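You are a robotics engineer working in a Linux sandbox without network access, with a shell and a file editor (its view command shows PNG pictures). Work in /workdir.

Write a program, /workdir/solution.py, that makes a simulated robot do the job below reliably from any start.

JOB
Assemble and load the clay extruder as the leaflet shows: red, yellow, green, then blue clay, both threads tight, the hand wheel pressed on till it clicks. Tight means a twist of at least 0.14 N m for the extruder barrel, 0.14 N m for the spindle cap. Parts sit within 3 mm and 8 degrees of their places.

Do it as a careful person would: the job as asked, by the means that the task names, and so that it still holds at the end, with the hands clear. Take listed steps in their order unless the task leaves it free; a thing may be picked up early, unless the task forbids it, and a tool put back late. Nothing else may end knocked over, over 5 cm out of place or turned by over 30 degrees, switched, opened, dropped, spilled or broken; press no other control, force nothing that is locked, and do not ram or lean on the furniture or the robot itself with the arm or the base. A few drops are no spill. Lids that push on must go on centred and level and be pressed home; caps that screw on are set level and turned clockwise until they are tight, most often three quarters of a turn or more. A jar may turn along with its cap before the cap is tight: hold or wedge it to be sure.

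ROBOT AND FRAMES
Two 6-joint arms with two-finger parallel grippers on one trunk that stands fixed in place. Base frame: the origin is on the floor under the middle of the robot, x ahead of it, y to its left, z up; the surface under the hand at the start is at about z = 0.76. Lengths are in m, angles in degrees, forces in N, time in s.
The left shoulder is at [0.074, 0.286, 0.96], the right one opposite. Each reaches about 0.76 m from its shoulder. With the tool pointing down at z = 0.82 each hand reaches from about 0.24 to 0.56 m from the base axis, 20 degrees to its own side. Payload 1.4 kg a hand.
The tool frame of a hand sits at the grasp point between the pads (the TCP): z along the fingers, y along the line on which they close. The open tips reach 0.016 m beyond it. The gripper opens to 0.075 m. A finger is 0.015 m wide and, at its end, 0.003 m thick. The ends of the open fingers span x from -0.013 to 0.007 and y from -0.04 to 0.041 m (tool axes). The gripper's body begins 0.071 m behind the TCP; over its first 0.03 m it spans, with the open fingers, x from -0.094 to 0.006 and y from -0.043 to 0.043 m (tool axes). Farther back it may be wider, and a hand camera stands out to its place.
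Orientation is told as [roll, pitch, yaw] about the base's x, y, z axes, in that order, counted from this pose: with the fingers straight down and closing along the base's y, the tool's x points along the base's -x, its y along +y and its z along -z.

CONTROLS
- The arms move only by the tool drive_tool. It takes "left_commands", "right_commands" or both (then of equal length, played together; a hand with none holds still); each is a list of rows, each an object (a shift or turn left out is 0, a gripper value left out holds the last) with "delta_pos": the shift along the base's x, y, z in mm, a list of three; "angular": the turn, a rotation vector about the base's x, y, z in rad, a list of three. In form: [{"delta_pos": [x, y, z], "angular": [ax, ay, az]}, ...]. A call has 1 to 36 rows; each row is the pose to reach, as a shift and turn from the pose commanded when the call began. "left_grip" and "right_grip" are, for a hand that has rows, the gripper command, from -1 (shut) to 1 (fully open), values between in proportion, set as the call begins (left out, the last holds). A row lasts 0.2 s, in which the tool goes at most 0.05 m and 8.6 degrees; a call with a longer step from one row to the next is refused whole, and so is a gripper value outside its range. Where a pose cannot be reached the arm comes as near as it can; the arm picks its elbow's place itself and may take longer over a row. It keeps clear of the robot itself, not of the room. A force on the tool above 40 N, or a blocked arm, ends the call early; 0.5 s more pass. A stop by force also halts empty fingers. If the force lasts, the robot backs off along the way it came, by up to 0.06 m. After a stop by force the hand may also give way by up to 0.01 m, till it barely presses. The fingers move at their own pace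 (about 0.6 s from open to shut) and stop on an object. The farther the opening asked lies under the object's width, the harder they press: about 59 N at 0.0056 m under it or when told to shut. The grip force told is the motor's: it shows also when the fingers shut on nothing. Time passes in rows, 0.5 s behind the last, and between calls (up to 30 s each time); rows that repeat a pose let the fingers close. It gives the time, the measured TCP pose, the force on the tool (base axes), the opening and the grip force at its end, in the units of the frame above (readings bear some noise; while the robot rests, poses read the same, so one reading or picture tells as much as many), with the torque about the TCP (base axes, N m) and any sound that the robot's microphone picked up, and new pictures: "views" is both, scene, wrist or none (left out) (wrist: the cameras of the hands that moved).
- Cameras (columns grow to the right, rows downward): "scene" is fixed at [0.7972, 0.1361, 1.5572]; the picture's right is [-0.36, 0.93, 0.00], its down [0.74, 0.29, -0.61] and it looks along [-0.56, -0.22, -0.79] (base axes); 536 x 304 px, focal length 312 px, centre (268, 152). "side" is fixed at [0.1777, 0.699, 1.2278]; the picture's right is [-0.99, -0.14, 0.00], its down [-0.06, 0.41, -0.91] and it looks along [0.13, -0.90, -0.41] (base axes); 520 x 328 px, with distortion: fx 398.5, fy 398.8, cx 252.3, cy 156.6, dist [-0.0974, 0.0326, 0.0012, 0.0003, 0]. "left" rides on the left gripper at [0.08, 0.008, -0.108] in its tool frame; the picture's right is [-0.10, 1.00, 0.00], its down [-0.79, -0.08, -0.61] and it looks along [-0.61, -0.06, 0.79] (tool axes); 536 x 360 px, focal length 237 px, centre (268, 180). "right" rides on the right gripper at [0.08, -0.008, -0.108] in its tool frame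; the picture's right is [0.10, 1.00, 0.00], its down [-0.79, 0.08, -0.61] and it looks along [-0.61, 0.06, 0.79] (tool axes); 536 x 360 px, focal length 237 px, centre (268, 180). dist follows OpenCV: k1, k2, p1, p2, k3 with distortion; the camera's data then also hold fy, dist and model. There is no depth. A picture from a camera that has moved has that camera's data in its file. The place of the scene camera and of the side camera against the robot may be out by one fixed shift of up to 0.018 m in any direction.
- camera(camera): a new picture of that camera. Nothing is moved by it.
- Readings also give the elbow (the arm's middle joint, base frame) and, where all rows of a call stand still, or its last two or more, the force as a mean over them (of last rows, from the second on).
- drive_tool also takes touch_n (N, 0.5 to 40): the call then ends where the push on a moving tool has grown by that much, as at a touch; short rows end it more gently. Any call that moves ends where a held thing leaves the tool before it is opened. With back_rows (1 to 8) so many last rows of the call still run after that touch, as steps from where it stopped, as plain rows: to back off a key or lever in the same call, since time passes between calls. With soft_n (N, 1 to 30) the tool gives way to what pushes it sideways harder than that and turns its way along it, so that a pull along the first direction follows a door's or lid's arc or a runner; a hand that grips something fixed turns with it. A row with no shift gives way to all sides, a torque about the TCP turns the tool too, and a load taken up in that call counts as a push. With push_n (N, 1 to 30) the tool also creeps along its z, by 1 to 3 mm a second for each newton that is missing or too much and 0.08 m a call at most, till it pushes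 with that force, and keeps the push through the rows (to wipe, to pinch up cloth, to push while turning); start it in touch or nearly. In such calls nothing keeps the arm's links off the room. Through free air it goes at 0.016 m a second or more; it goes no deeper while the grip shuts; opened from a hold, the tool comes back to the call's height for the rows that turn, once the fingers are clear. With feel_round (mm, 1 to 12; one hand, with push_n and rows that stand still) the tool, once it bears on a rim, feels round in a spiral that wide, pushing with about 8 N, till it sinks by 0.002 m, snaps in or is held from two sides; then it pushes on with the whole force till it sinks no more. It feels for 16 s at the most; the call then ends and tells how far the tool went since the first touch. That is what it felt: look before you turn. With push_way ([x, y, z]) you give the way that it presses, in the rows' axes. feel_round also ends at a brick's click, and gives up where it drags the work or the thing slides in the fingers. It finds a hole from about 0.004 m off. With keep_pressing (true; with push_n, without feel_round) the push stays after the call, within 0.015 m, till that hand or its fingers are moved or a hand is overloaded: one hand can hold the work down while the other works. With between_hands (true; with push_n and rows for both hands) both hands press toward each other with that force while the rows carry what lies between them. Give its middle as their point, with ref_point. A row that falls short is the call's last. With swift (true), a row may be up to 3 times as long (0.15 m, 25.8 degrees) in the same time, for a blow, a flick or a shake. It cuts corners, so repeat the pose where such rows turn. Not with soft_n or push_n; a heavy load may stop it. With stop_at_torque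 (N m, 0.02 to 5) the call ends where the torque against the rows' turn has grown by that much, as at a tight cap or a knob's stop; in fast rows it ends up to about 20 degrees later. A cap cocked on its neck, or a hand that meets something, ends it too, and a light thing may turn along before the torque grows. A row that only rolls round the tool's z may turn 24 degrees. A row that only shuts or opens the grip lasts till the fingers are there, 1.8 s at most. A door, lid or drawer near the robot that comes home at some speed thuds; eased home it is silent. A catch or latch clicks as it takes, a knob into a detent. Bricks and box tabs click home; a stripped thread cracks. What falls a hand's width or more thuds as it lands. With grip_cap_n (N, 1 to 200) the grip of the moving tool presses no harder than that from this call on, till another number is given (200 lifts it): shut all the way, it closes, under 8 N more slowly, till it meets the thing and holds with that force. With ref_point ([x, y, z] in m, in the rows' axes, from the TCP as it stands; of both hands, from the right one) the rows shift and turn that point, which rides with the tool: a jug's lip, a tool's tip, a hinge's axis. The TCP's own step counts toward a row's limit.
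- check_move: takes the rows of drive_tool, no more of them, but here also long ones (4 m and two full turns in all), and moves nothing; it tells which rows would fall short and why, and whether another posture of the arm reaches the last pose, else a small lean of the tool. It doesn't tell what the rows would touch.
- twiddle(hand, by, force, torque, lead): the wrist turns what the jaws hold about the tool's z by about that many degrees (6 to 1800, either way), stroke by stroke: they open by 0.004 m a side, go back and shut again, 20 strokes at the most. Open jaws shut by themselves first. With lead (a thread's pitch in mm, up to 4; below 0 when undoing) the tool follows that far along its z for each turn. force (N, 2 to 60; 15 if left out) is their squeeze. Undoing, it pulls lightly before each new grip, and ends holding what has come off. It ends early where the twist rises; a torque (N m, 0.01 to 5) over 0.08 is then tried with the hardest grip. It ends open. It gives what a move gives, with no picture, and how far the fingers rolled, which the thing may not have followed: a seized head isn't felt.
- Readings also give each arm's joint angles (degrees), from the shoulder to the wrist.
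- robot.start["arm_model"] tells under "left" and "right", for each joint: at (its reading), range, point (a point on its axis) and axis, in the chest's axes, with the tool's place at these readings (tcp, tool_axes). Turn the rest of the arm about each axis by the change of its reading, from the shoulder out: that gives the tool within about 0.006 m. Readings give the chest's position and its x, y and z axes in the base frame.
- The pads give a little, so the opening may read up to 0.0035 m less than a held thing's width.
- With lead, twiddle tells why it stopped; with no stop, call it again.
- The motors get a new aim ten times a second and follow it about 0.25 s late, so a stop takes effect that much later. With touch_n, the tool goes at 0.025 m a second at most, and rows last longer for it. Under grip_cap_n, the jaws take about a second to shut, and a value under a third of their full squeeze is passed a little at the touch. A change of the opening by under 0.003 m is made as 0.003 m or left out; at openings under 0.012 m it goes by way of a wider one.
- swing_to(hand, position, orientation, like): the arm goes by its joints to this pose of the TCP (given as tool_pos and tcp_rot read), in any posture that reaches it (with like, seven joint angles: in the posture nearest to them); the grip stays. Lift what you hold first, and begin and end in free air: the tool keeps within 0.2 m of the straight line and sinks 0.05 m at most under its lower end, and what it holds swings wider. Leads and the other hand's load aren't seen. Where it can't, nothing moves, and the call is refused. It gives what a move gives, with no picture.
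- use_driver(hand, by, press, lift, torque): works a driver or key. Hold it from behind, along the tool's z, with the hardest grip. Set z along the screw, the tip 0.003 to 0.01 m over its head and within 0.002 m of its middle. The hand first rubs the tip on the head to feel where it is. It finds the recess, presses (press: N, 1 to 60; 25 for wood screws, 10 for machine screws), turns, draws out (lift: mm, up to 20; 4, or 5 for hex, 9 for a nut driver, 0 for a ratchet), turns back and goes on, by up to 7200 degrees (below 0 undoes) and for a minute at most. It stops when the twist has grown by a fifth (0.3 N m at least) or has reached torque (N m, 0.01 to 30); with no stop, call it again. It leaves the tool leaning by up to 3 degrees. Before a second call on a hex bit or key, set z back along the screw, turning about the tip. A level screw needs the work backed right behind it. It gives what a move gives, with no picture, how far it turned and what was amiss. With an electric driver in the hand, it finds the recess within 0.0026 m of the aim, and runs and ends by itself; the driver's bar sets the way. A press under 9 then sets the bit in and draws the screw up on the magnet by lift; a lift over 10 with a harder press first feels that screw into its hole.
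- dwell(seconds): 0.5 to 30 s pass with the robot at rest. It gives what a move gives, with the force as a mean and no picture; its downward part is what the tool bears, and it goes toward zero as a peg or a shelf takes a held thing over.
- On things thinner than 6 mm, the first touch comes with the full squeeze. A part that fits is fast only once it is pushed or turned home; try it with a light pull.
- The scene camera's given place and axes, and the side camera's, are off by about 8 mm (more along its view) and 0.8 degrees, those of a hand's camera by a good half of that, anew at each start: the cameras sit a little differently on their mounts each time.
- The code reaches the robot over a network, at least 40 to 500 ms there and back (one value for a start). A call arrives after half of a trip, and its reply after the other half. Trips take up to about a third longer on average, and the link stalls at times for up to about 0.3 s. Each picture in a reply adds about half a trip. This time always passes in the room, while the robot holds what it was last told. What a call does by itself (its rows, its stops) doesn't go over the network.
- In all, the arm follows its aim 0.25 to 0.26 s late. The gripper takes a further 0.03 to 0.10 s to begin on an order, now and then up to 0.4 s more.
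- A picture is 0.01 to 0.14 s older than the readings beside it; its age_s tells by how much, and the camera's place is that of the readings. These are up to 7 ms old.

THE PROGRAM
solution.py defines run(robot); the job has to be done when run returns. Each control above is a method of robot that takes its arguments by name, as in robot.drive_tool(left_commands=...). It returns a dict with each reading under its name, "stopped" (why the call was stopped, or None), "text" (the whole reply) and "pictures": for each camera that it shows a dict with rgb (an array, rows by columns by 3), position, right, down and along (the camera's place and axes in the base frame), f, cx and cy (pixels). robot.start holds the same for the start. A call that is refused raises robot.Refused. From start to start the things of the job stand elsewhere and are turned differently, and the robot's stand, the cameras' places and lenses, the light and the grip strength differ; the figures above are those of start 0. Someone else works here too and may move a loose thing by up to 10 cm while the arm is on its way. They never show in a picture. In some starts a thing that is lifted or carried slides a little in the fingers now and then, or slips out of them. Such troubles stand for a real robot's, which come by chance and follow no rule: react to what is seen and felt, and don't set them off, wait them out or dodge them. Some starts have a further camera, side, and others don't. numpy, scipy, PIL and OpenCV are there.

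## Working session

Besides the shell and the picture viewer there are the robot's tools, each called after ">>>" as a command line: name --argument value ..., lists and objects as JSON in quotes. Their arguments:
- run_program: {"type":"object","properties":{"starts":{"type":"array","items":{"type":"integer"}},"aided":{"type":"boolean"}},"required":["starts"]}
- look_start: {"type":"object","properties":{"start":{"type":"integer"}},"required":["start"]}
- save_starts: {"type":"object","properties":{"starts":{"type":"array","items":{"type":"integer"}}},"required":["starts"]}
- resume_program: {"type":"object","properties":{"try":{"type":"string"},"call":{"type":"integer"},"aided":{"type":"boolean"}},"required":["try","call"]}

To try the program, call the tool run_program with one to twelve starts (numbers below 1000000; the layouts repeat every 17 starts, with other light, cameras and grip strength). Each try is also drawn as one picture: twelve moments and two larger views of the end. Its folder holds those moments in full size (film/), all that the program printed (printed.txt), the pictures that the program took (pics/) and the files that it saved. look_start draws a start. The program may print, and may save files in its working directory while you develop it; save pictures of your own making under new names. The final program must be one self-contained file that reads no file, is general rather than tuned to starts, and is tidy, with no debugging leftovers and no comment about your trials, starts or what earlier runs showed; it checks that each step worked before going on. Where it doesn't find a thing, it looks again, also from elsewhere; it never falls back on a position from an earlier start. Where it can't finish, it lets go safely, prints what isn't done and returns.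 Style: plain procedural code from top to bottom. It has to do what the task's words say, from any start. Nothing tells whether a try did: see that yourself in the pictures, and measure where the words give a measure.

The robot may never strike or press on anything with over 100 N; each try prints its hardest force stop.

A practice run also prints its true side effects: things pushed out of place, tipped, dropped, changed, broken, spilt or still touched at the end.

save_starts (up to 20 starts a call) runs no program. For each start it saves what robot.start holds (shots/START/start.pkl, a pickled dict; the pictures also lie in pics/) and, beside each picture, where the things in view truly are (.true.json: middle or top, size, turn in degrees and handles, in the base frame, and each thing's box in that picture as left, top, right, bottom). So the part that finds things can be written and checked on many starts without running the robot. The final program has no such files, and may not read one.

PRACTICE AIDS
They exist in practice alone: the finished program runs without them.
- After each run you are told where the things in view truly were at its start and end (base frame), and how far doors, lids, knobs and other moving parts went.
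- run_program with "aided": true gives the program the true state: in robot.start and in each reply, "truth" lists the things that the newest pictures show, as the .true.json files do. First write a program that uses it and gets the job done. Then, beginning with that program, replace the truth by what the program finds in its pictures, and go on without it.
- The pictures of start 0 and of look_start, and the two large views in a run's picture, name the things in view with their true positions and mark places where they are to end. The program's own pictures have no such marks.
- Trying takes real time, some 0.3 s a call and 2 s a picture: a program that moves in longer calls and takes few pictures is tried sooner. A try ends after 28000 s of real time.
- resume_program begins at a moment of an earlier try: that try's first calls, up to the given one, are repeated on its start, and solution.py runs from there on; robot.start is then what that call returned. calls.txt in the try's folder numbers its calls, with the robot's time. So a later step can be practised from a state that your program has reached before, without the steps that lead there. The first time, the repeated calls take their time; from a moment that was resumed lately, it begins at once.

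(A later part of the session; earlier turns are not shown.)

View /workdir/v/a.png

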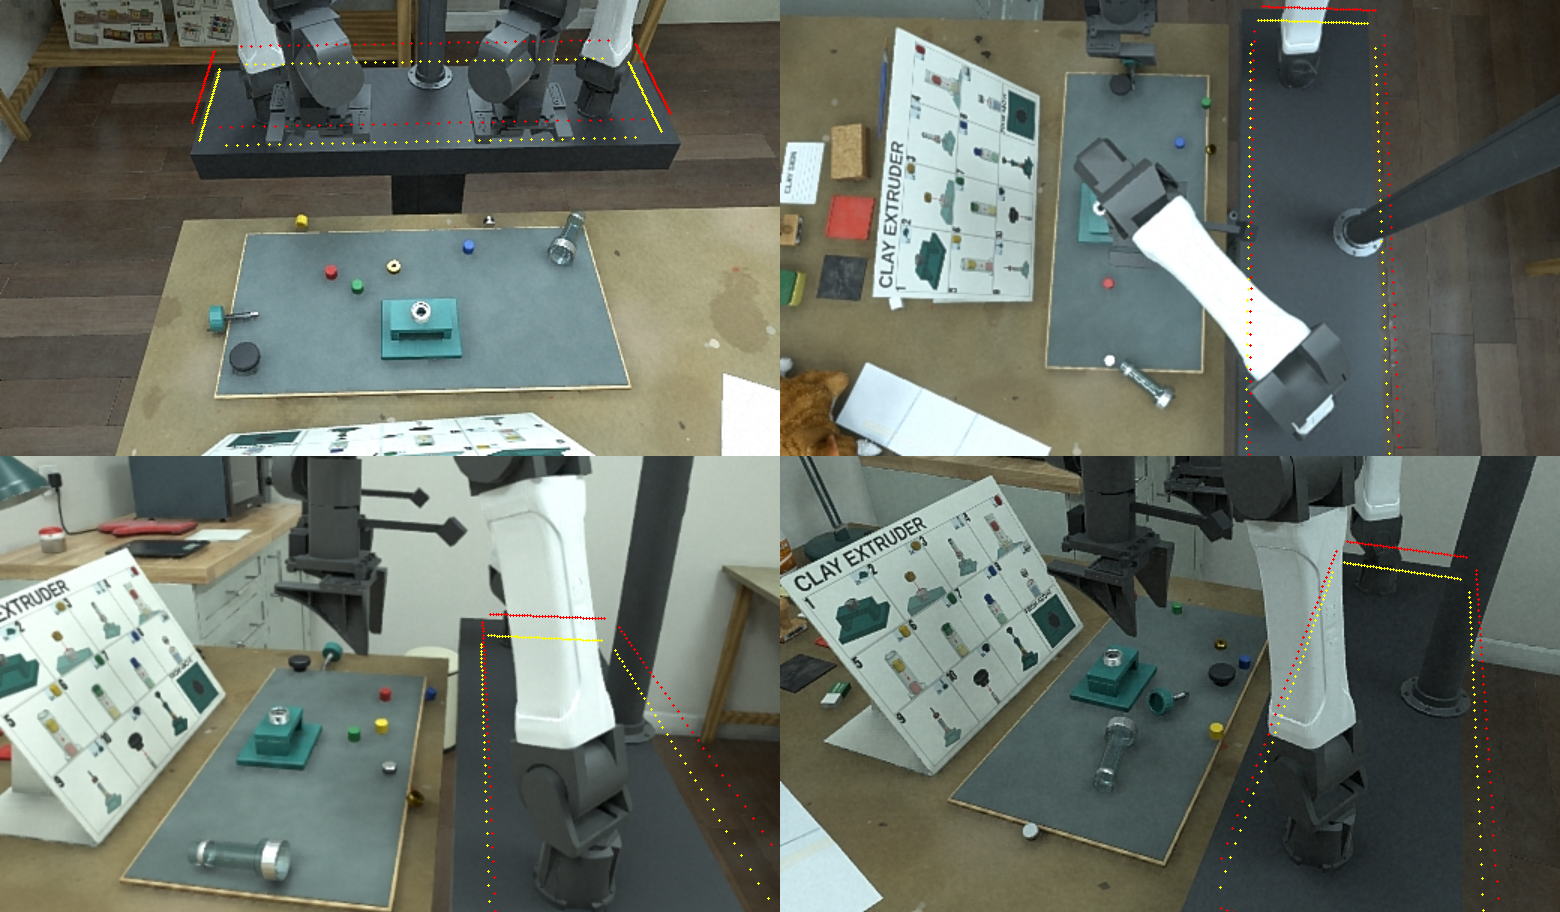

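```bash
mkdir -p /workdir/src; cd /workdir; cat > src/a_base.py <<'E'
"""Assemble and load the clay extruder with two soft arms and their hand cameras."""
from types import SimpleNamespace as Bag

import cv2
import numpy as np
from scipy.spatial.transform import Rotation

# ---------------------------------------------------------------- geometry

EX, EY, EZ = np.eye(3)
DEG = np.pi / 180
MM = 0.001


class Trouble(Exception):
    """A step did not work out."""


def unit(v):
    return v / (np.linalg.norm(v, axis=-1, keepdims=True) + 1e-12)


def norm(v):
    return np.linalg.norm(v, axis=-1)


def turn(vector):
    return Rotation.from_rotvec(vector).as_matrix()


def turn_vector(matrix):
    return Rotation.from_matrix(matrix).as_rotvec()


def angle_between(a, b):
    return np.arccos(np.clip((unit(a) * unit(b)).sum(-1), -1, 1))


def pose(position=(0, 0, 0), rotation=np.eye(3)):
    matrix = np.eye(4)
    matrix[:3, :3], matrix[:3, 3] = rotation, position
    return matrix


def inverse(matrix):
    return pose(-matrix[:3, :3].T @ matrix[:3, 3], matrix[:3, :3].T)


def apply(matrix, points):
    return np.asarray(points) @ matrix[:3, :3].T + matrix[:3, 3]


def shifted(matrix, shift):
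    return pose(matrix[:3, 3] + shift, matrix[:3, :3])


def twisted(matrix, twist):
    """The pose shifted by twist[:3] and turned about its own origin by twist[3:]."""
    return pose(matrix[:3, 3] + twist[:3], turn(twist[3:]) @ matrix[:3, :3])


def swung(matrix, pivot, vector):
    """The pose turned about a point."""
    rotation = turn(vector)
    return pose(pivot - rotation @ pivot, rotation) @ matrix


def least_turn(a, b):
    """The smallest rotation vector that takes direction a to direction b."""
    across = np.cross(a, b)
    return (unit(across) if norm(across) > 1e-9 else EX) * angle_between(a, b)


def along_axis(position, axis):
    return pose(position, turn(least_turn(EZ, axis)))


def heading(angle):
    return np.array([np.cos(angle), np.sin(angle), 0])


# ---------------------------------------------------------------- arms

HANDS = ("left", "right")
OTHER = {"left": "right", "right": "left"}
SIDE = {"left": 1, "right": -1}
DOWN = np.diag([-1.0, 1.0, -1.0])
LINKS = np.array([[0, 0, 0], [0.02, 0, 0], [0, 0, 0.264], [0.245, 0, 0.06], [0, 0, -0.074], [0, 0, 0]])
JOINT_AXES = (2, 1, 1, 1, 0, 2)
TOOL = pose((-0.044, 0, -0.1663), DOWN)
Q_LOW = np.array([-110, -80, -68, -178, -88, -118]) * DEG
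Q_HIGH = np.array([110, 110, 85, -2, 88, 118]) * DEG
FRICTION = np.array([0.4, 1.8, 1.2, 1.35, 1.05, 1.05]) * DEG
STIFFNESS = np.array([80.0, 80, 80, 10, 10, 10])


def tool_rotation(yaw, lean):
    """Fingers that close level and lean from straight down toward the heading yaw."""
    return turn(EZ * yaw) @ turn(-EY * lean) @ DOWN


def read_pose(reading, hand):
    rotation = Rotation.from_euler("xyz", reading[hand + "_tcp_rot"], degrees=True).as_matrix()
    return pose(reading[hand + "_tool_pos"], rotation @ DOWN)


def camera_pose(picture):
    u, _, v = np.linalg.svd(np.array([picture["right"], picture["down"], picture["along"]]).T)
    return pose(picture["position"], u @ v)


def new_arm(start, hand):
    """An arm's state. Its flaws are small twists in the six joints, the tool and the camera mount."""
    points = np.array(start["arm_model"][hand]["point"]) + start["chest position"]
    spread = np.tile([1.5 * MM] * 3 + [0.5 * DEG] * 3, (8, 1))
    spread[0] = [10 * MM] * 3 + [1.2 * DEG] * 3
    spread[range(6), 3 + np.array(JOINT_AXES)] = np.array([1.5, 1.5, 2, 3, 3, 3]) * DEG
    spread[7] = [2.5 * MM] * 3 + [0.4 * DEG] * 3
    arm = Bag(hand=hand, base=np.r_[points[0, :2], points[1, 2]], held=None, grip=1.0, opening=0.075,
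              mount=inverse(read_pose(start, hand)) @ camera_pose(start["pictures"][hand]),
              flaws=np.zeros(48), flaw_cov=np.diag(spread.ravel() ** 2), flaw_poses=[np.eye(4)] * 8)
    arm.q = arm.aim = ideal_joints(arm, read_pose(start, hand))
    return arm


def frames(arm, q, true=True):
    """Poses of the six joints, the tool and the camera, for one set of joint angles or many."""
    q = np.asarray(q)
    chain, matrix = [], pose(arm.base)
    for j, link in enumerate([pose(shift) for shift in LINKS] + [TOOL, arm.mount]):
        matrix = matrix @ (link @ arm.flaw_poses[j] if true else link)
        if j < 6:
            a, b = (JOINT_AXES[j] + 1) % 3, (JOINT_AXES[j] + 2) % 3
            joint = np.tile(np.eye(4), q.shape[:-1] + (1, 1))
            joint[..., a, a] = joint[..., b, b] = np.cos(q[..., j])
            joint[..., b, a] = np.sin(q[..., j])
            joint[..., a, b] = -joint[..., b, a]
            matrix = matrix @ joint
        chain.append(matrix)
    return chain


def tool_pose(arm, q=None):
    return frames(arm, arm.q if q is None else q)[6]


def jacobian(arm, q, point):
    """Shift of a point on the hand, and the hand's turn, for each joint's turn."""
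    columns = [np.r_[np.cross(frame[:3, axis], point - frame[:3, 3]), frame[:3, axis]]
               for frame, axis in zip(frames(arm, q), JOINT_AXES)]
    return np.array(columns).T


def ideal_joints(arm, target):
    """Joint angles of the flawless arm for a tool pose; beyond its reach the elbow is straight."""
    wrist = target @ inverse(TOOL)
    w = wrist[:3, 3] - arm.base
    swing = np.arctan2(w[1], w[0])
    m = turn(-EZ * swing) @ wrist[:3, :3]
    pitch = np.arctan2(m[0, 2], m[2, 2])
    x = np.hypot(w[0], w[1]) - LINKS[1, 0] - LINKS[4, 2] * np.sin(pitch)
    z = w[2] - LINKS[4, 2] * np.cos(pitch)
    upper, fore = LINKS[2, 2], norm(LINKS[3])
    bend = np.arccos(np.clip((x * x + z * z - upper ** 2 - fore ** 2) / (2 * upper * fore), -1, 1))
    shoulder = np.arctan2(x, z) - np.arctan2(fore * np.sin(bend), upper + fore * np.cos(bend))
    elbow = bend - np.arctan2(LINKS[3, 0], LINKS[3, 2])
    return np.array([swing, shoulder, elbow, pitch - shoulder - elbow,
                     -np.arcsin(np.clip(m[1, 2], -1, 1)), np.arctan2(m[1, 0], m[1, 1])])


def slack(q):
    """How far the joints are from their nearest limit."""
    return np.minimum(q - Q_LOW, Q_HIGH - q).min(-1)


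def joints_for(arm, target, margin=4 * DEG):
    """Joint readings that bring the true tool to the target, or None if it is out of reach."""
    q = ideal_joints(arm, target)
    for _ in range(4):
        if slack(q) < -10 * DEG:
            return None
        q = ideal_joints(arm, target @ inverse(tool_pose(arm, q)) @ frames(arm, q, False)[6])
    return q if slack(q) >= margin and norm(tool_pose(arm, q)[:3, 3] - target[:3, 3]) < MM else None
E
cat > src/b_move.py <<'E'
# ---------------------------------------------------------------- keeping clear

BOARD_TOP = 0.769
TABLE_TOP = 0.760
SHELF = (np.array([-0.15, -0.48, 0.82]), np.array([0.168, 0.48, 0.895]))
FINGER_BALLS = np.array([[-0.002, 0.001, 0.011, 0.005], [-0.004, 0.003, 0.000, 0.008], [-0.009, 0.006, -0.016, 0.012],
                         [-0.012, 0.012, -0.038, 0.017], [-0.040, 0.006, -0.050, 0.016],
                         [-0.012, 0.016, -0.062, 0.019], [-0.070, 0.006, -0.066, 0.016]])
HAND_BALLS = np.array([[x, y, -0.090, 0.024] for x in (-0.016, -0.044, -0.072) for y in (-0.024, 0.024)]
                      + [[-0.044, 0, -0.125, 0.038], [-0.044, 0, -0.170, 0.046], [0.083, 0, -0.112, 0.018],
                         [0.052, 0, -0.125, 0.010], [0.022, 0, -0.130, 0.012]])
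TIP_BALLS = [0, 1, len(FINGER_BALLS), len(FINGER_BALLS) + 1]


def hand_balls(opening, held=None):
    """Balls (x, y, z, radius) in the tool frame that cover the hand and what it holds."""
    finger = FINGER_BALLS + [0, opening / 2, 0, 0]
    balls = [finger, finger * [1, -1, 1, 1], HAND_BALLS]
    if held:
        balls.append(part_balls(held.kind, held.in_hand))
    return np.vstack(balls)


def part_balls(kind, matrix):
    balls = np.array(kind.balls)
    return np.c_[apply(matrix, balls[:, :1] * EZ), balls[:, 1]]


def arm_balls(arm, q, local):
    """Centres and radii of the balls round the hand and the forearm, for many sets of joint angles."""
    chain = frames(arm, np.atleast_2d(q))
    tool = chain[6]
    hand = np.einsum("nij,kj->nki", tool[:, :3, :3], local[:, :3]) + tool[:, None, :3, 3]
    elbow, wrist = chain[2][:, None, :3, 3], chain[3][:, None, :3, 3]
    forearm = elbow + (wrist - elbow) * np.linspace(0, 1, 5)[:, None]
    return np.concatenate([hand, forearm], 1), np.r_[local[:, 3], np.full(5, 0.05)]


def box_distance(points, low, high):
    gap = np.maximum(low - points, points - high)
    return norm(np.maximum(gap, 0)) + np.minimum(gap.max(-1), 0)


def room_gaps(job, centres, radii, skip=()):
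    """Each ball's gap to the shelf, the leaflet behind the board, the stand and the parts."""
    gaps = box_distance(centres, *SHELF)
    if job.board is not None:
        local = apply(inverse(job.board), centres)
        gaps = np.minimum(gaps, (BOARD_HALF[0] + 0.015 - local[..., 0]) * 0.85 + local[..., 2] * 0.53
                          + np.maximum(abs(local[..., 1]) - 0.33, 0))
        if "stand" not in skip:
            local = apply(inverse(job.stand), centres)
            for low, high in STAND_BOXES:
                gaps = np.minimum(gaps, box_distance(local, low, high))
    for part in job.parts.values():
        if part.name not in skip and part.state in ("loose", "fitted"):
            balls = part_balls(part.kind, part_pose(job, part))
            gaps = np.minimum(gaps, (norm(centres[..., None, :] - balls[:, :3]) - balls[:, 3]).min(-1))
    return gaps - radii


def clearance(job, arm, q, local=None, skip=(), floor=True, other_q=None):
    """The least gap between this arm and all else, for each set of joint angles."""
    local = hand_balls(arm.opening, arm.held) if local is None else local
    centres, radii = arm_balls(arm, q, local)
    gaps = room_gaps(job, centres, radii, skip)
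    above = centres[..., 2] - radii - BOARD_TOP
    if not floor:
        above[:, TIP_BALLS] = 1
        above[:, 2 * len(FINGER_BALLS) + len(HAND_BALLS):len(local)] = 1
    gaps = np.minimum(gaps, above).min(1)
    if "arm" not in skip:
        other = job.arms[OTHER[arm.hand]]
        theirs, sizes = arm_balls(other, other.q if other_q is None else other_q, hand_balls(other.opening, other.held))
        between = norm(centres[:, :, None] - theirs[0]) - radii[:, None] - sizes
        gaps = np.minimum(gaps, between.min((1, 2)) - 0.01)
    return gaps


def joint_line(a, b, step=2 * DEG):
    return np.linspace(a, b, 2 + int(abs(b - a).max() / step))


def tool_line(arm, a, b, step=0.008):
    """Joint readings along a straight move of the true tool, or None if it leaves the reach."""
    twist = np.r_[b[:3, 3] - a[:3, 3], turn_vector(b[:3, :3] @ a[:3, :3].T)]
    count = 2 + int(max(norm(twist[:3]) / step, norm(twist[3:]) / (4 * DEG)))
    path = [joints_for(arm, twisted(a, twist * t), 0) for t in np.linspace(0, 1, count)]
    return None if any(q is None for q in path) else np.array(path)


def plan(job, arm, goal):
    """A clear way through joint space: straight if it can be, else over one or two stops."""
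    room = 0.02 if arm.held is None else 0.025
    ends = [(q, clearance(job, arm, q)[0] - 2 * MM, tool_pose(arm, q)[:3, 3]) for q in (arm.q, goal)]

    def clear(a, b):
        path = joint_line(a, b, 3 * DEG)
        places = tool_pose(arm, path)[:, :3, 3]
        need = np.min([np.full(len(path), room)] + [gap + 0.25 * norm(places - end) for _, gap, end in ends], 0)
        return np.all(clearance(job, arm, path) >= need)

    def cost(*stops):
        return sum(norm((b - a) * [3, 3, 2, 1.2, 1, 0.7]) for a, b in zip(stops, stops[1:]))

    if clear(arm.q, goal):
        return [goal]
    mix = job.random.random((600, 1))
    spread = job.random.uniform(3, 35, (600, 1)) * DEG
    stops = arm.q + (goal - arm.q) * mix + job.random.normal(size=(600, 6)) * spread
    stops = stops[slack(stops) > 5 * DEG]
    stops = sorted(stops[clearance(job, arm, stops) > room], key=lambda q: cost(arm.q, q, goal))
    firsts, lasts = [], []
    for stop in stops:
        out, home = clear(arm.q, stop), clear(stop, goal)
        if out and home:
            return [stop, goal]
        firsts += [stop] * int(out)
        lasts += [stop] * int(home)
    for a, b in sorted(((a, b) for a in firsts[:25] for b in lasts[:25]), key=lambda s: cost(arm.q, *s, goal)):
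        if clear(a, b):
            return [a, b, goal]
    raise Trouble("no clear way for the %s arm" % arm.hand)


# ---------------------------------------------------------------- moving

def take_reading(job, reading):
    job.reading = reading
    for hand, arm in job.arms.items():
        arm.q = ideal_joints(arm, read_pose(reading, hand))
        arm.opening = reading[hand + "_gripper_width"]
    return reading


def drive(job, arm, aims, grip=None, **options):
    """Send the motors through these joint aims, a row each, or more rows where a step is too long."""
    poses, joints = [frames(arm, arm.aim, False)[6]], [arm.aim]
    for aim in np.clip(aims, Q_LOW, Q_HIGH):
        for count in range(1, 40):
            steps = np.linspace(joints[-1], aim, count + 1)
            tools = frames(arm, steps, False)[6]
            turns = turn_vector(tools[1:, :3, :3] @ tools[:-1, :3, :3].transpose(0, 2, 1))
            if norm(np.diff(tools[:, :3, 3], axis=0)).max() < 0.048 and norm(turns).max() < 8.3 * DEG:
                break
        poses += list(tools[1:])
        joints += list(steps[1:])
    if grip is not None:
        arm.grip = options[arm.hand + "_grip"] = float(np.clip(grip, -1, 1))
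    for first in range(0, len(poses) - 1, 36):
        origin, rest = poses[first], poses[first + 1:first + 37]
        rows = [{"delta_pos": ((p[:3, 3] - origin[:3, 3]) / MM).tolist(),
                 "angular": turn_vector(p[:3, :3] @ origin[:3, :3].T).tolist()} for p in rest]
        reading = take_reading(job, job.robot.drive_tool(**{arm.hand + "_commands": rows}, **options))
        arm.aim = arm.q if reading["stopped"] else joints[first + len(rest)]
        if reading["stopped"]:
            break
    return reading


def with_friction(path):
    """Aims that lead each moving joint by as much as its friction holds it back."""
    lead, aims = np.zeros(6), []
    for before, q in zip(path, path[1:]):
        lead = np.where(abs(q - before) > 0.03 * DEG, np.sign(q - before) * FRICTION, lead)
        aims.append(q + lead)
    return aims


def paced(arm, path, speed):
    """The path cut into rows of about speed (m a row) that start and end gently."""
    tools = tool_pose(arm, path)
    turns = turn_vector(tools[1:, :3, :3] @ tools[:-1, :3, :3].transpose(0, 2, 1))
    steps = np.maximum(norm(np.diff(tools[:, :3, 3], axis=0)), 0.3 * norm(turns))
    marks = np.r_[0, np.cumsum(np.maximum(steps, 0.2 * abs(np.diff(path, axis=0)).max(1)) + 1e-9)]
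    count = int(np.ceil(marks[-1] / speed + 0.7))
    shares = np.ones(count)
    shares[[0, -1]] = 0.6, 0.35
    wanted = np.r_[0, np.cumsum(shares)] / shares.sum() * marks[-1]
    return np.array([np.interp(wanted, marks, column) for column in path.T]).T


def follow(job, arm, path, speed, **options):
    path = np.vstack([arm.q, path[1:]])
    return drive(job, arm, with_friction(paced(arm, path, speed)), **options)


def travel(job, arm, goal, **options):
    """Go to these joint angles round whatever is in the way."""
    stops = [arm.q] + plan(job, arm, goal)
    path = np.vstack([joint_line(a, b) for a, b in zip(stops, stops[1:])])
    reading = follow(job, arm, path, 0.04 if arm.held is None else 0.03, **options)
    if reading["stopped"] or norm(tool_pose(arm)[:3, 3] - tool_pose(arm, goal)[:3, 3]) > 0.03:
        raise Trouble("the %s arm did not get where it was sent: %s" % (arm.hand, reading["stopped"]))


def slide(job, arm, target, speed=0.012, **options):
    """Move the true tool straight to the target."""
    path = tool_line(arm, tool_pose(arm), target)
    if path is None:
        raise Trouble("out of the %s arm's reach" % arm.hand)
    return follow(job, arm, path, speed, **options)


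def set_grip(job, arm, opening, force=None, rows=2):
    """Open or shut the fingers while the joints rest."""
    options = {} if force is None else {"grip_cap_n": force}
    return drive(job, arm, [arm.q] * rows, grip=opening / 0.0375 - 1, **options)
E
cat > src/c_see.py <<'E'
# ---------------------------------------------------------------- shapes

BOARD_HALF = (0.150, 0.300)
MAT_HALF = (0.1482, 0.2984)
STAND_ON_BOARD = np.array([0.05, 0, 0])
BRIDGE_TOP, BOSS_TOP = 0.046, 0.060
STAND_BOXES = [(np.array([-0.05, -0.06, 0]), np.array([0.05, 0.06, 0.012])),
               (np.array([-0.025, -0.046, 0]), np.array([0.025, 0.046, BRIDGE_TOP])),
               (np.array([-0.014, -0.014, 0]), np.array([0.014, 0.014, BOSS_TOP]))]


def line_edge(a, b, count):
    """Rows of (point, direction) along a straight edge."""
    a, b = np.array(a, float), np.array(b, float)
    return np.c_[np.linspace(a, b, count + 2)[1:-1], np.tile(unit(b - a), (count, 1))]


def square_edge(x, y, z, count):
    corners = [(-x, -y, z), (-x, y, z), (x, y, z), (x, -y, z), (-x, -y, z)]
    return np.vstack([line_edge(a, b, count) for a, b in zip(corners, corners[1:])])


def ring_edge(radius, z, count=32):
    angles = np.arange(count) * 2 * np.pi / count
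    c, s = np.cos(angles), np.sin(angles)
    return np.c_[radius * c, radius * s, np.full(count, z), -s, c, np.zeros(count)]


def behind_box(eye, points, low, high):
    rays = points - eye + 1e-12
    a, b = (low - eye) / rays, (high - eye) / rays
    enter, leave = np.minimum(a, b).max(1), np.maximum(a, b).min(1)
    return (enter < leave) & (enter < 1) & (leave > 0)


def behind_cylinder(eye, points, radius, bottom, top):
    rays = points - eye + 1e-12
    square, mixed = (rays[:, :2] ** 2).sum(1), rays[:, :2] @ eye[:2]
    inside = mixed ** 2 - square * (eye[:2] @ eye[:2] - radius ** 2)
    root = np.sqrt(np.maximum(inside, 0))
    a, b = (bottom - eye[2]) / rays[:, 2], (top - eye[2]) / rays[:, 2]
    enter = np.maximum((-mixed - root) / square, np.minimum(a, b))
    leave = np.minimum((-mixed + root) / square, np.maximum(a, b))
    return (inside > 0) & (enter < leave) & (enter < 1) & (leave > 0)


def behind_balls(eye, points, balls):
    rays, centres = points - eye, balls[:, :3] - eye
    share = np.clip(rays @ centres.T / (rays ** 2).sum(1)[:, None], 0, 1)
    return (norm(share[..., None] * rays[:, None] - centres) < balls[:, 3]).any(1)


def behind_stand(eye, points):
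    hidden = behind_cylinder(eye, points, 0.016, BRIDGE_TOP, BOSS_TOP - 0.7 * MM)
    for low, high in STAND_BOXES[:2]:
        hidden |= behind_box(eye, points, low + np.array([MM, MM, 0]), high - 1.5 * MM)
    return hidden


def facing(eye, edges):
    """Which edges of a level outline round the z axis lie on the eye's side."""
    outward = np.cross(edges[:, 3:], EZ)
    outward *= np.sign((outward * edges[:, :3]).sum(1))[:, None]
    return (outward * (eye - edges[:, :3])).sum(1) > 0


def stand_edges(eye, boss=True):
    foot, plate = square_edge(0.05, 0.06, 0, 24), square_edge(0.0496, 0.06, 0.011, 24)
    edges = [foot[facing(eye, foot)], plate[~facing(eye, plate)], square_edge(0.0245, 0.0456, 0.0459, 20)]
    if boss:
        rim = ring_edge(0.0148, BOSS_TOP)
        edges += [rim[~facing(eye, rim)], ring_edge(0.0116, BOSS_TOP)]
    edges = np.vstack(edges)
    return edges[~behind_stand(eye, edges[:, :3])]


# ---------------------------------------------------------------- pictures

TO_FEATURES = np.array([[0.3, 0.55, 0.15], [2.0, -2.0, 0], [0, -2.0, 2.0]], np.float32)
JOINT_PLAY = np.array([0.2, 0.15, 0.15, 0.2, 0.2, 0.2]) * DEG


def new_view(arm, picture):
    """A hand camera's picture as brightness and two colour differences, with the camera's likely pose."""
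    rgb = np.asarray(picture["rgb"], np.float32)
    chain = frames(arm, arm.q)
    view = Bag(arm=arm, q=arm.q, rgb=rgb, image=cv2.GaussianBlur(rgb, (0, 0), 0.6) @ TO_FEATURES.T,
               f=picture["f"], centre=np.array([picture["cx"], picture["cy"]]) - 0.5, camera=chain[7],
               to_tool=inverse(chain[7]) @ chain[6], opening=arm.opening)
    eye, blocks = view.camera[:3, 3], []
    for j, frame in enumerate(chain):
        axes = frame[:3, :3] if j > 5 else frame[:3, :3] @ turn(-np.eye(3)[JOINT_AXES[j]] * arm.q[j])
        blocks.append(np.block([[axes, np.cross(axes.T, eye - frame[:3, 3]).T], [np.zeros((3, 3)), axes]]))
    view.by_flaws = np.hstack(blocks)
    play = jacobian(arm, arm.q, eye) * JOINT_PLAY
    view.cov = (view.by_flaws @ arm.flaw_cov @ view.by_flaws.T + play @ play.T
                + np.diag([0.5 * MM] * 3 + [0.1 * DEG] * 3) ** 2)
    view.free = gripper_free(view)
    return view


def project(view, points, camera=None):
    local = apply(inverse(view.camera if camera is None else camera), points)
    return local[..., :2] / np.maximum(local[..., 2:], 1e-3) * view.f + view.centre


def ray(view, pixels):
    pixels = np.asarray(pixels, float)
    return unit(np.concatenate([(pixels - view.centre) / view.f, np.ones(pixels.shape[:-1] + (1,))], -1)
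                @ view.camera[:3, :3].T)


def on_level(view, pixels, z):
    rays = ray(view, pixels)
    return view.camera[:3, 3] + rays * (z - view.camera[2, 3]) / np.minimum(rays[..., 2:], -1e-3)


def in_sight(view, pixels):
    height, width = view.free.shape
    inside = (pixels > 3).all(-1) & (pixels[..., 0] < width - 4) & (pixels[..., 1] < height - 4)
    index = np.where(inside[..., None], np.round(pixels), 0).astype(int)
    return inside & view.free[index[..., 1], index[..., 0]]


FINGER_CORNERS = np.array([[0.004, 0, 0.016], [-0.004, 0, 0.016], [0.004, 0.003, 0.016], [0.007, 0, -0.06],
                           [0.007, 0.034, -0.06], [0.007, 0.022, -0.035], [-0.09, 0, -0.068], [0.007, 0.03, -0.09]])
BODY_CORNERS = np.array([[x, y, z] for x in (-0.094, 0.007) for y in (-0.05, 0.05) for z in (-0.066, -0.09)])


def gripper_free(view):
    """The pixels that the camera's own hand does not cover."""
    mask = np.zeros(view.rgb.shape[:2], np.uint8)
    finger = FINGER_CORNERS + EY * view.opening / 2
    for corners in (finger, finger * [1, -1, 1], BODY_CORNERS):
        pixels = project(view, apply(view.to_tool, corners), np.eye(4))
        cv2.fillConvexPoly(mask, cv2.convexHull(np.round(pixels).astype(np.int32)), 1)
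    return cv2.dilate(mask, np.ones((13, 13), np.uint8)) == 0


def edge_pixels(view, edges, camera=None):
    """Where edges lie in the picture, and their normals there."""
    pixels = project(view, edges[:, :3], camera)
    tangents = unit(project(view, edges[:, :3] + 1e-4 * edges[:, 3:], camera) - pixels)
    return pixels, tangents[:, ::-1] * [1, -1]


def placed(matrix, edges):
    return np.c_[apply(matrix, edges[:, :3]), edges[:, 3:] @ matrix[:3, :3].T]


def find_edges(view, pixels, normals, reach, channels):
    """For each pixel, how far along its normal the likeliest edge lies, and how strong that is."""
    steps = np.arange(-np.ceil(reach) - 1, np.ceil(reach) + 1.1, 0.5)
    profile = 0
    for aside in (-1, 0, 1):
        grid = (pixels + aside * normals[:, ::-1] * [1, -1])[:, None] + steps[:, None] * normals[:, None]
        profile = profile + cv2.remap(view.image, grid.astype(np.float32), None, cv2.INTER_LINEAR,
                                      borderMode=cv2.BORDER_REPLICATE) / 3
    slope = norm((profile[:, 2:] - profile[:, :-2]) * channels)
    peaks = (slope[:, 1:-1] >= slope[:, :-2]) & (slope[:, 1:-1] > slope[:, 2:])
    merit = peaks * np.sqrt(slope[:, 1:-1]) * np.exp(-0.5 * (steps[2:-2] / (0.7 * reach)) ** 2)
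    best, rows = merit.argmax(1) + 1, np.arange(len(pixels))
    a, b, c = slope[rows, best - 1], slope[rows, best], slope[rows, best + 1]
    offsets = steps[best + 1] + 0.5 * np.clip(0.5 * (a - c) / np.minimum(a - 2 * b + c, -1e-6), -1, 1)
    return offsets, b * (merit.max(1) > 0)


def match_edges(view, edges, reach, channels=(1, 1, 1)):
    """Match world edges to the picture. A shift d of point i moves it pull[i] @ d pixels toward its edge."""
    pixels, normals = edge_pixels(view, edges)
    depth = (edges[:, :3] - view.camera[:3, 3]) @ view.camera[:3, 2]
    seen = in_sight(view, pixels) & (depth > 0.02)
    pixels, normals, depth = pixels[seen], normals[seen], depth[seen]
    offsets, strength = find_edges(view, pixels, normals, reach, channels) if seen.any() else (depth, depth)
    pull = np.c_[normals * view.f, -(normals * (pixels - view.centre)).sum(1)] / depth[:, None] @ view.camera[:3, :3].T
    return Bag(points=edges[seen, :3], pull=pull, offsets=offsets, weights=np.clip((strength - 1.5) / 6, 0, 1))


def by_twist(match, origin):
    """How a match's pixels follow a twist of its body about the origin."""
    return np.c_[match.pull, np.cross(match.points - origin, match.pull)]


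def support(*matches):
    """The share of the sought edges that were found where they should be."""
    hits = np.concatenate([m.weights * np.exp(-0.5 * (m.offsets / 0.8) ** 2) for m in matches])
    return hits.sum() / (len(hits) + 3)


def robust_step(rows, offsets, weights, prior, so_far, reach):
    """One round of a fit that discounts stray edges. Gives the step and the covariance after it."""
    step = np.zeros(len(so_far))
    for scale in np.geomspace(max(reach / 2, 0.5), max(reach / 5, 0.5), 5):
        trust = weights / (1 + ((offsets - rows @ step) / scale) ** 2) ** 1.5 / PIXEL_NOISE ** 2
        information = rows.T @ (rows * trust[:, None]) + prior
        step = np.linalg.solve(information, rows.T @ (trust * offsets) - prior @ so_far)
    return step, np.linalg.inv(information)


PIXEL_NOISE = 1.2


def hidden_by_others(job, view, points, skip=()):
    other = job.arms[OTHER[view.arm.hand]]
    centres, radii = arm_balls(other, other.q, hand_balls(other.opening))
    balls = [np.c_[centres[0], radii]]
    balls += [part_balls(part.kind, part_pose(job, part)) for part in job.parts.values()
              if part.state != "lost" and part.name not in skip]
    return behind_balls(view.camera[:3, 3], points, np.vstack(balls))


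def match_scene(job, view, stand, reach):
    """Match the mat's outline and the stand to the picture."""
    eye = apply(inverse(stand), view.camera[:3, 3])
    mat = placed(job.board, square_edge(*MAT_HALF, 0, 60))
    mat = mat[~behind_stand(eye, apply(inverse(stand), mat[:, :3])) & ~hidden_by_others(job, view, mat[:, :3])]
    edges = placed(stand, stand_edges(eye))
    edges = edges[~hidden_by_others(job, view, edges[:, :3])]
    return match_edges(view, mat, reach, (0.15, 1, 1)), match_edges(view, edges, reach)


def fit_scene(job, view, reaches, stand_cov, start=np.zeros(9)):
    """Fit the camera's pose and the stand's place on the board to the picture."""
    prior = np.linalg.inv(np.block([[view.cov, np.zeros((6, 3))], [np.zeros((3, 6)), stand_cov]]))
    trial, change = Bag(**vars(view)), np.array(start)
    for reach in list(reaches) + [None]:
        trial.camera = twisted(view.camera, change[:6])
        stand = twisted(job.stand, np.r_[change[6:8], 0, 0, 0, change[8]])
        mat, block = match_scene(job, trial, stand, reach or 2)
        if reach is None:
            return Bag(change=change, cov=cov, camera=trial.camera, stand=stand, mat=mat, block=block)
        eye = trial.camera[:3, 3]
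        rows = np.block([[-by_twist(mat, eye), np.zeros((len(mat.points), 3))],
                         [-by_twist(block, eye), by_twist(block, stand[:3, 3])[:, [0, 1, 5]]]])
        step, cov = robust_step(rows, np.r_[mat.offsets, block.offsets], np.r_[mat.weights, block.weights],
                                prior, change, reach)
        change = change + step


def learn_flaws(arm, by_flaws, cov_before, change, cov_after):
    """Kalman update of an arm's flaws from a fit that began at their prediction."""
    gain = arm.flaw_cov @ by_flaws.T @ np.linalg.inv(cov_before)
    arm.flaws = arm.flaws + gain @ change
    arm.flaw_cov = arm.flaw_cov - gain @ (cov_before - cov_after) @ gain.T
    arm.flaw_poses = [twisted(np.eye(4), twist) for twist in arm.flaws.reshape(8, 6)]


def accept_fit(job, view, fit):
    learn_flaws(view.arm, view.by_flaws, view.cov, fit.change[:6], fit.cov[:6, :6])
    view.camera, view.cov = fit.camera, fit.cov[:6, :6]
    job.stand, job.stand_cov = fit.stand, fit.cov[6:, 6:]


def edge_maps(view, blur, channels=(1, 1, 1)):
    """How much each pixel looks like an edge, for eight directions of the edge's normal."""
    image = cv2.GaussianBlur(view.image * np.float32(channels), (0, 0), 0.8)
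    across, down = (cv2.Sobel(image, cv2.CV_32F, *order, scale=1 / 8) for order in ((1, 0), (0, 1)))
    maps = []
    for angle in np.arange(8) * np.pi / 8:
        c, s = np.float32(np.cos(angle)), np.float32(np.sin(angle))
        strength = np.maximum(norm(c * across + s * down) - norm(c * down - s * across) - 1, 0)
        maps.append(cv2.GaussianBlur(strength / (strength + 4) * view.free, (0, 0), blur))
    return np.pad(np.array(maps), ((0, 0), (1, 1), (1, 1)))


def edge_merit(maps, pixels, normals):
    bins = np.round(np.arctan2(normals[..., 1], normals[..., 0]) * 8 / np.pi).astype(int) % 8
    index = np.clip(np.round(pixels).astype(int) + 1, 0, np.array(maps.shape[:0:-1]) - 1)
    return maps[bins, index[..., 1], index[..., 0]].sum(-1)


def search_scene(job, view, stand_cov):
    """Fit the scene from far off: sift many poses by their edges, then refine the best few."""
    prior = np.block([[view.cov, np.zeros((6, 3))], [np.zeros((3, 6)), stand_cov]])
    eye = view.camera[:3, 3]
    mat = placed(job.board, square_edge(*MAT_HALF, 0, 24))
    block = placed(job.stand, stand_edges(apply(inverse(job.stand), eye))[::2])
    edges = np.vstack([mat, block])
    on_stand = np.arange(len(edges))[:, None] >= len(mat)
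    normals = edge_pixels(view, edges)[1]
    changes = job.random.multivariate_normal(np.zeros(9), prior, 4000)
    for stage, blur in enumerate((7, 7, 4, 4, 2.5)):
        maps = edge_maps(view, blur, (0.5, 1, 1))
        moves = np.c_[changes[:, 6:8], np.zeros(len(changes))][:, None] \
            + changes[:, 8, None, None] * np.cross(EZ, edges[:, :3] - job.stand[:3, 3])
        local = (edges[:, :3] + on_stand * moves - eye - changes[:, None, :3]) @ (turn(changes[:, 3:6]) @ view.camera[:3, :3])
        merit = edge_merit(maps, local[..., :2] / np.maximum(local[..., 2:], 1e-3) * view.f + view.centre, normals)
        best = changes[np.argsort(-merit)[:60]]
        changes = np.repeat(best, 40, 0) + job.random.multivariate_normal(np.zeros(9), prior * 0.12 * 0.45 ** stage, 2400)
    fits = [fit_scene(job, view, (8, 6, 5, 4, 3, 2), stand_cov, start) for start in best[:24:4]]
    return max(fits, key=lambda fit: support(fit.mat, fit.block))


def part_pose(job, part):
    if part.state == "fitted":
        return job.stand @ part.pose
    if part.state == "held":
        return tool_pose(part.arm) @ part.in_hand
    return part.pose
E
cat > build.py <<'E'
import sys,glob
files=sorted(glob.glob('/workdir/src/[a-x]_*.py'))+sys.argv[1:]
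open('/workdir/solution.py','w').write('\n\n'.join(open(f).read().rstrip('\n')+'\n' for f in files))
E
cat > dev.py <<'E'
import glob
for f in sorted(glob.glob('/workdir/src/[a-x]_*.py')): exec(compile(open(f).read(),f,'exec'))
import pickle,time,sys
np.set_printoptions(precision=4,suppress=True,linewidth=170)
def draw(im,uv,col,sc=1):
    for u in uv:
        if abs(u).max()<5000: cv2.circle(im,(int((u[0]+.5)*sc),int((u[1]+.5)*sc)),1,col,-1)
def up(view,sc=1): return cv2.resize(view.rgb.astype(np.uint8),None,fx=sc,fy=sc,interpolation=cv2.INTER_CUBIC)
def sheet(ims,cols,name='v/a.png'):
    H=max(i.shape[0] for i in ims);W=max(i.shape[1] for i in ims)
    ims=[np.pad(i,((0,H-i.shape[0]),(0,W-i.shape[1]),(0,0))) for i in ims]
    while len(ims)%cols: ims.append(ims[0]*0)
    cv2.imwrite(name,np.vstack([np.hstack(ims[i:i+cols]) for i in range(0,len(ims),cols)])[:,:,::-1])
def crop(im,u,r):
    p=np.pad(im,((r,r),(r,r),(0,0)));x=int(np.clip(u[0],0,im.shape[1]));y=int(np.clip(u[1],0,im.shape[0]));return p[y:y+2*r,x:x+2*r].copy()
E
cat > t8.py <<'E'
from dev import *
L=pickle.load(open('runs/004_start10/log.pkl','rb'));st=pickle.load(open('shots/10/start.pkl','rb'))
job=Bag(arms={h:new_arm(st,h) for h in HANDS},parts={},random=np.random.default_rng(0),board=pose([.42,.01,BOARD_TOP]),stand=pose([.47,.01,BOARD_TOP]),stand_cov=np.diag([MM,MM,.5*DEG])**2)
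seen={h:0 for h in HANDS};ims=[]
for e in L[:38]:
    take_reading(job,e['r'])
    for h,c in e['r'].get('pictures',{}).items():
        t=time.time();v=new_view(job.arms[h],c)
        fit=search_scene(job,v,job.stand_cov) if seen[h]<2 else fit_scene(job,v,(8,6,4,3,2,2),job.stand_cov)
        accept_fit(job,v,fit);seen[h]+=1
        tip=fit.change[:3]+np.cross(fit.change[3:6],job.stand[:3,3]+[0,0,.04]-v.camera[:3,3])
        print(h,round(support(fit.mat),2),round(support(fit.block),2),(tip/MM).round(1),(fit.change[3:6]/DEG).round(2),round(time.time()-t,2))
        if seen[h] in(1,2,5):
            im=up(v);im[~v.free]//=2;draw(im,project(v,np.vstack([fit.mat.points,fit.block.points])),(255,0,0));ims.append(im)
for h in HANDS: print((job.arms[h].flaws.reshape(8,6)/[MM,MM,MM,DEG,DEG,DEG]).round(1))
sheet(ims,3)
E
python3 t8.py
```

```text
left 0.88 0.87 [-8.3  2.7  1.4] [ 0.41  0.69 -0.86] 0.85
left 0.88 0.87 [-2.8  1.5 -2.6] [ 0.21  0.46 -0.  ] 0.75
left 0.91 0.86 [5.1 3.1 1.1] [ 0.15 -0.49  0.04] 0.03
left 0.86 0.88 [-0.1 -1.9  1. ] [-0.18 -0.12 -0.17] 0.03
left 0.95 0.86 [ 2.7  1.2 -1. ] [-0.1  -0.11  0.28] 0.03
left 0.91 0.92 [ 0.4  2.  -2. ] [ 0.21 -0.02 -0.13] 0.03
left 0.9 0.73 [ 2.7  0.  -1.2] [-0.27 -0.19  0.19] 0.03
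left 0.84 0.89 [3.1 3.7 0.1] [-0.13  0.29  0.36] 0.03
left 0.86 0.91 [1.8 3.3 0.4] [ 0.02 -0.1   0.09] 0.03
left 0.89 0.91 [ 0.7  0.1 -0.1] [-0.04  0.01 -0.13] 0.03
left 0.81 0.92 [ 0.9 -0.6  0.2] [-0.47 -0.06 -0.07] 0.03
left 0.9 0.89 [-0.4 -0.4 -1. ] [ 0.21 -0.02  0.  ] 0.03
left 0.92 0.91 [ 1.9  1.5 -0.4] [ 0.08  0.25 -0.07] 0.03
left 0.9 0.89 [ 0.3  1.5 -1.2] [0.17 0.07 0.14] 0.03
left 0.89 0.87 [ 1.  -1.   1.1] [-0.08 -0.    0.09] 0.03
left 0.91 0.94 [-0.  -0.4 -1.9] [ 0.03  0.12 -0.12] 0.04
right 0.85 0.92 [-1.7 14.6  8.8] [ 2.   -4.06 -3.16] 0.83
right 0.77 0.83 [-4.2 -6.6 -1.3] [-0.45 -0.    0.1 ] 0.83
right 0.83 0.89 [ 0.5 -2.   0.4] [-0.37 -0.02  0.07] 0.03
right 0.78 0.86 [-2.5 -0.1  1.8] [ 0.04 -0.04  0.17] 0.03
right 0.91 0.82 [7.9 2.8 6.3] [ 0.73 -0.96 -0.24] 0.03
right 0.79 0.55 [-5.3 -0.4 -6. ] [-0.99  0.86  0.22] 0.04
right 0.8 0.75 [-0.2 -0.5  0.2] [-0.1  -0.02 -0.03] 0.03
right 0.86 0.81 [-1.7 -2.4 -1.5] [-0.37  0.17 -0.08] 0.03
right 0.92 0.93 [ 0.2 -0.3  0.7] [ 0.13 -0.    0.  ] 0.03
right 0.73 0.83 [-1.4 -0.3 -2.3] [ 0.06 -0.17  0.07] 0.03
right 0.92 0.79 [-1.6 -2.  -1.2] [-0.12  0.32 -0.1 ] 0.04
right 0.85 0.78 [-0.4 -0.8 -0.7] [-0.04  0.09  0.11] 0.04
right 0.88 0.85 [ 1.3 -1.6 -0.9] [ 0.15 -0.01 -0.06] 0.03
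right 0.8 0.87 [-3.1 -2.6 -7. ] [-1.04  0.56  0.07] 0.03
right 0.86 0.83 [-1.1 -0.6 -0.9] [-0.1   0.12  0.25] 0.04
right 0.85 0.82 [-1.8 -1.7 -1.8] [-0.2   0.25  0.13] 0.04
right 0.86 0.87 [1.8 0.4 0.2] [-0.06 -0.25  0.  ] 0.03
[[ 2.7  4.3 -1.9  0.4 -0.7  0.1]
 [ 0.2 -0.1 -0.   0.1  0.2 -0. ]
 [-0.1 -0.1  1.  -0.   0.4 -0.1]
 [ 0.4 -0.1  0.1 -0.1  0.5 -0. ]
 [ 0.4 -0.   0.5 -0.8  0.1 -0.1]
 [ 0.4 -0.9  0.7 -0.  -0.2 -0.6]
 [ 1.1 -0.2 -0.7  0.1  0.2  0. ]
 [-0.8 -1.2 -3.3  0.2 -0.1 -0. ]]
[[-16.6  -4.8   1.1  -1.3  -1.5   0.5]
 [ -0.3   0.2   0.1   0.3   0.3   0. ]
 [  0.1   0.2   1.    0.3   0.4   0.3]
 [ -0.4   0.2  -0.2   0.3  -4.   -0.2]
 [  0.2   0.2  -0.6  -0.8  -0.1   0. ]
 [  0.2   0.7  -0.1  -0.   -0.2  -3.5]
 [  0.2   1.4   0.1  -0.1  -0.   -0. ]
 [  3.9  -0.4   0.2   0.    0.3   0. ]]
```

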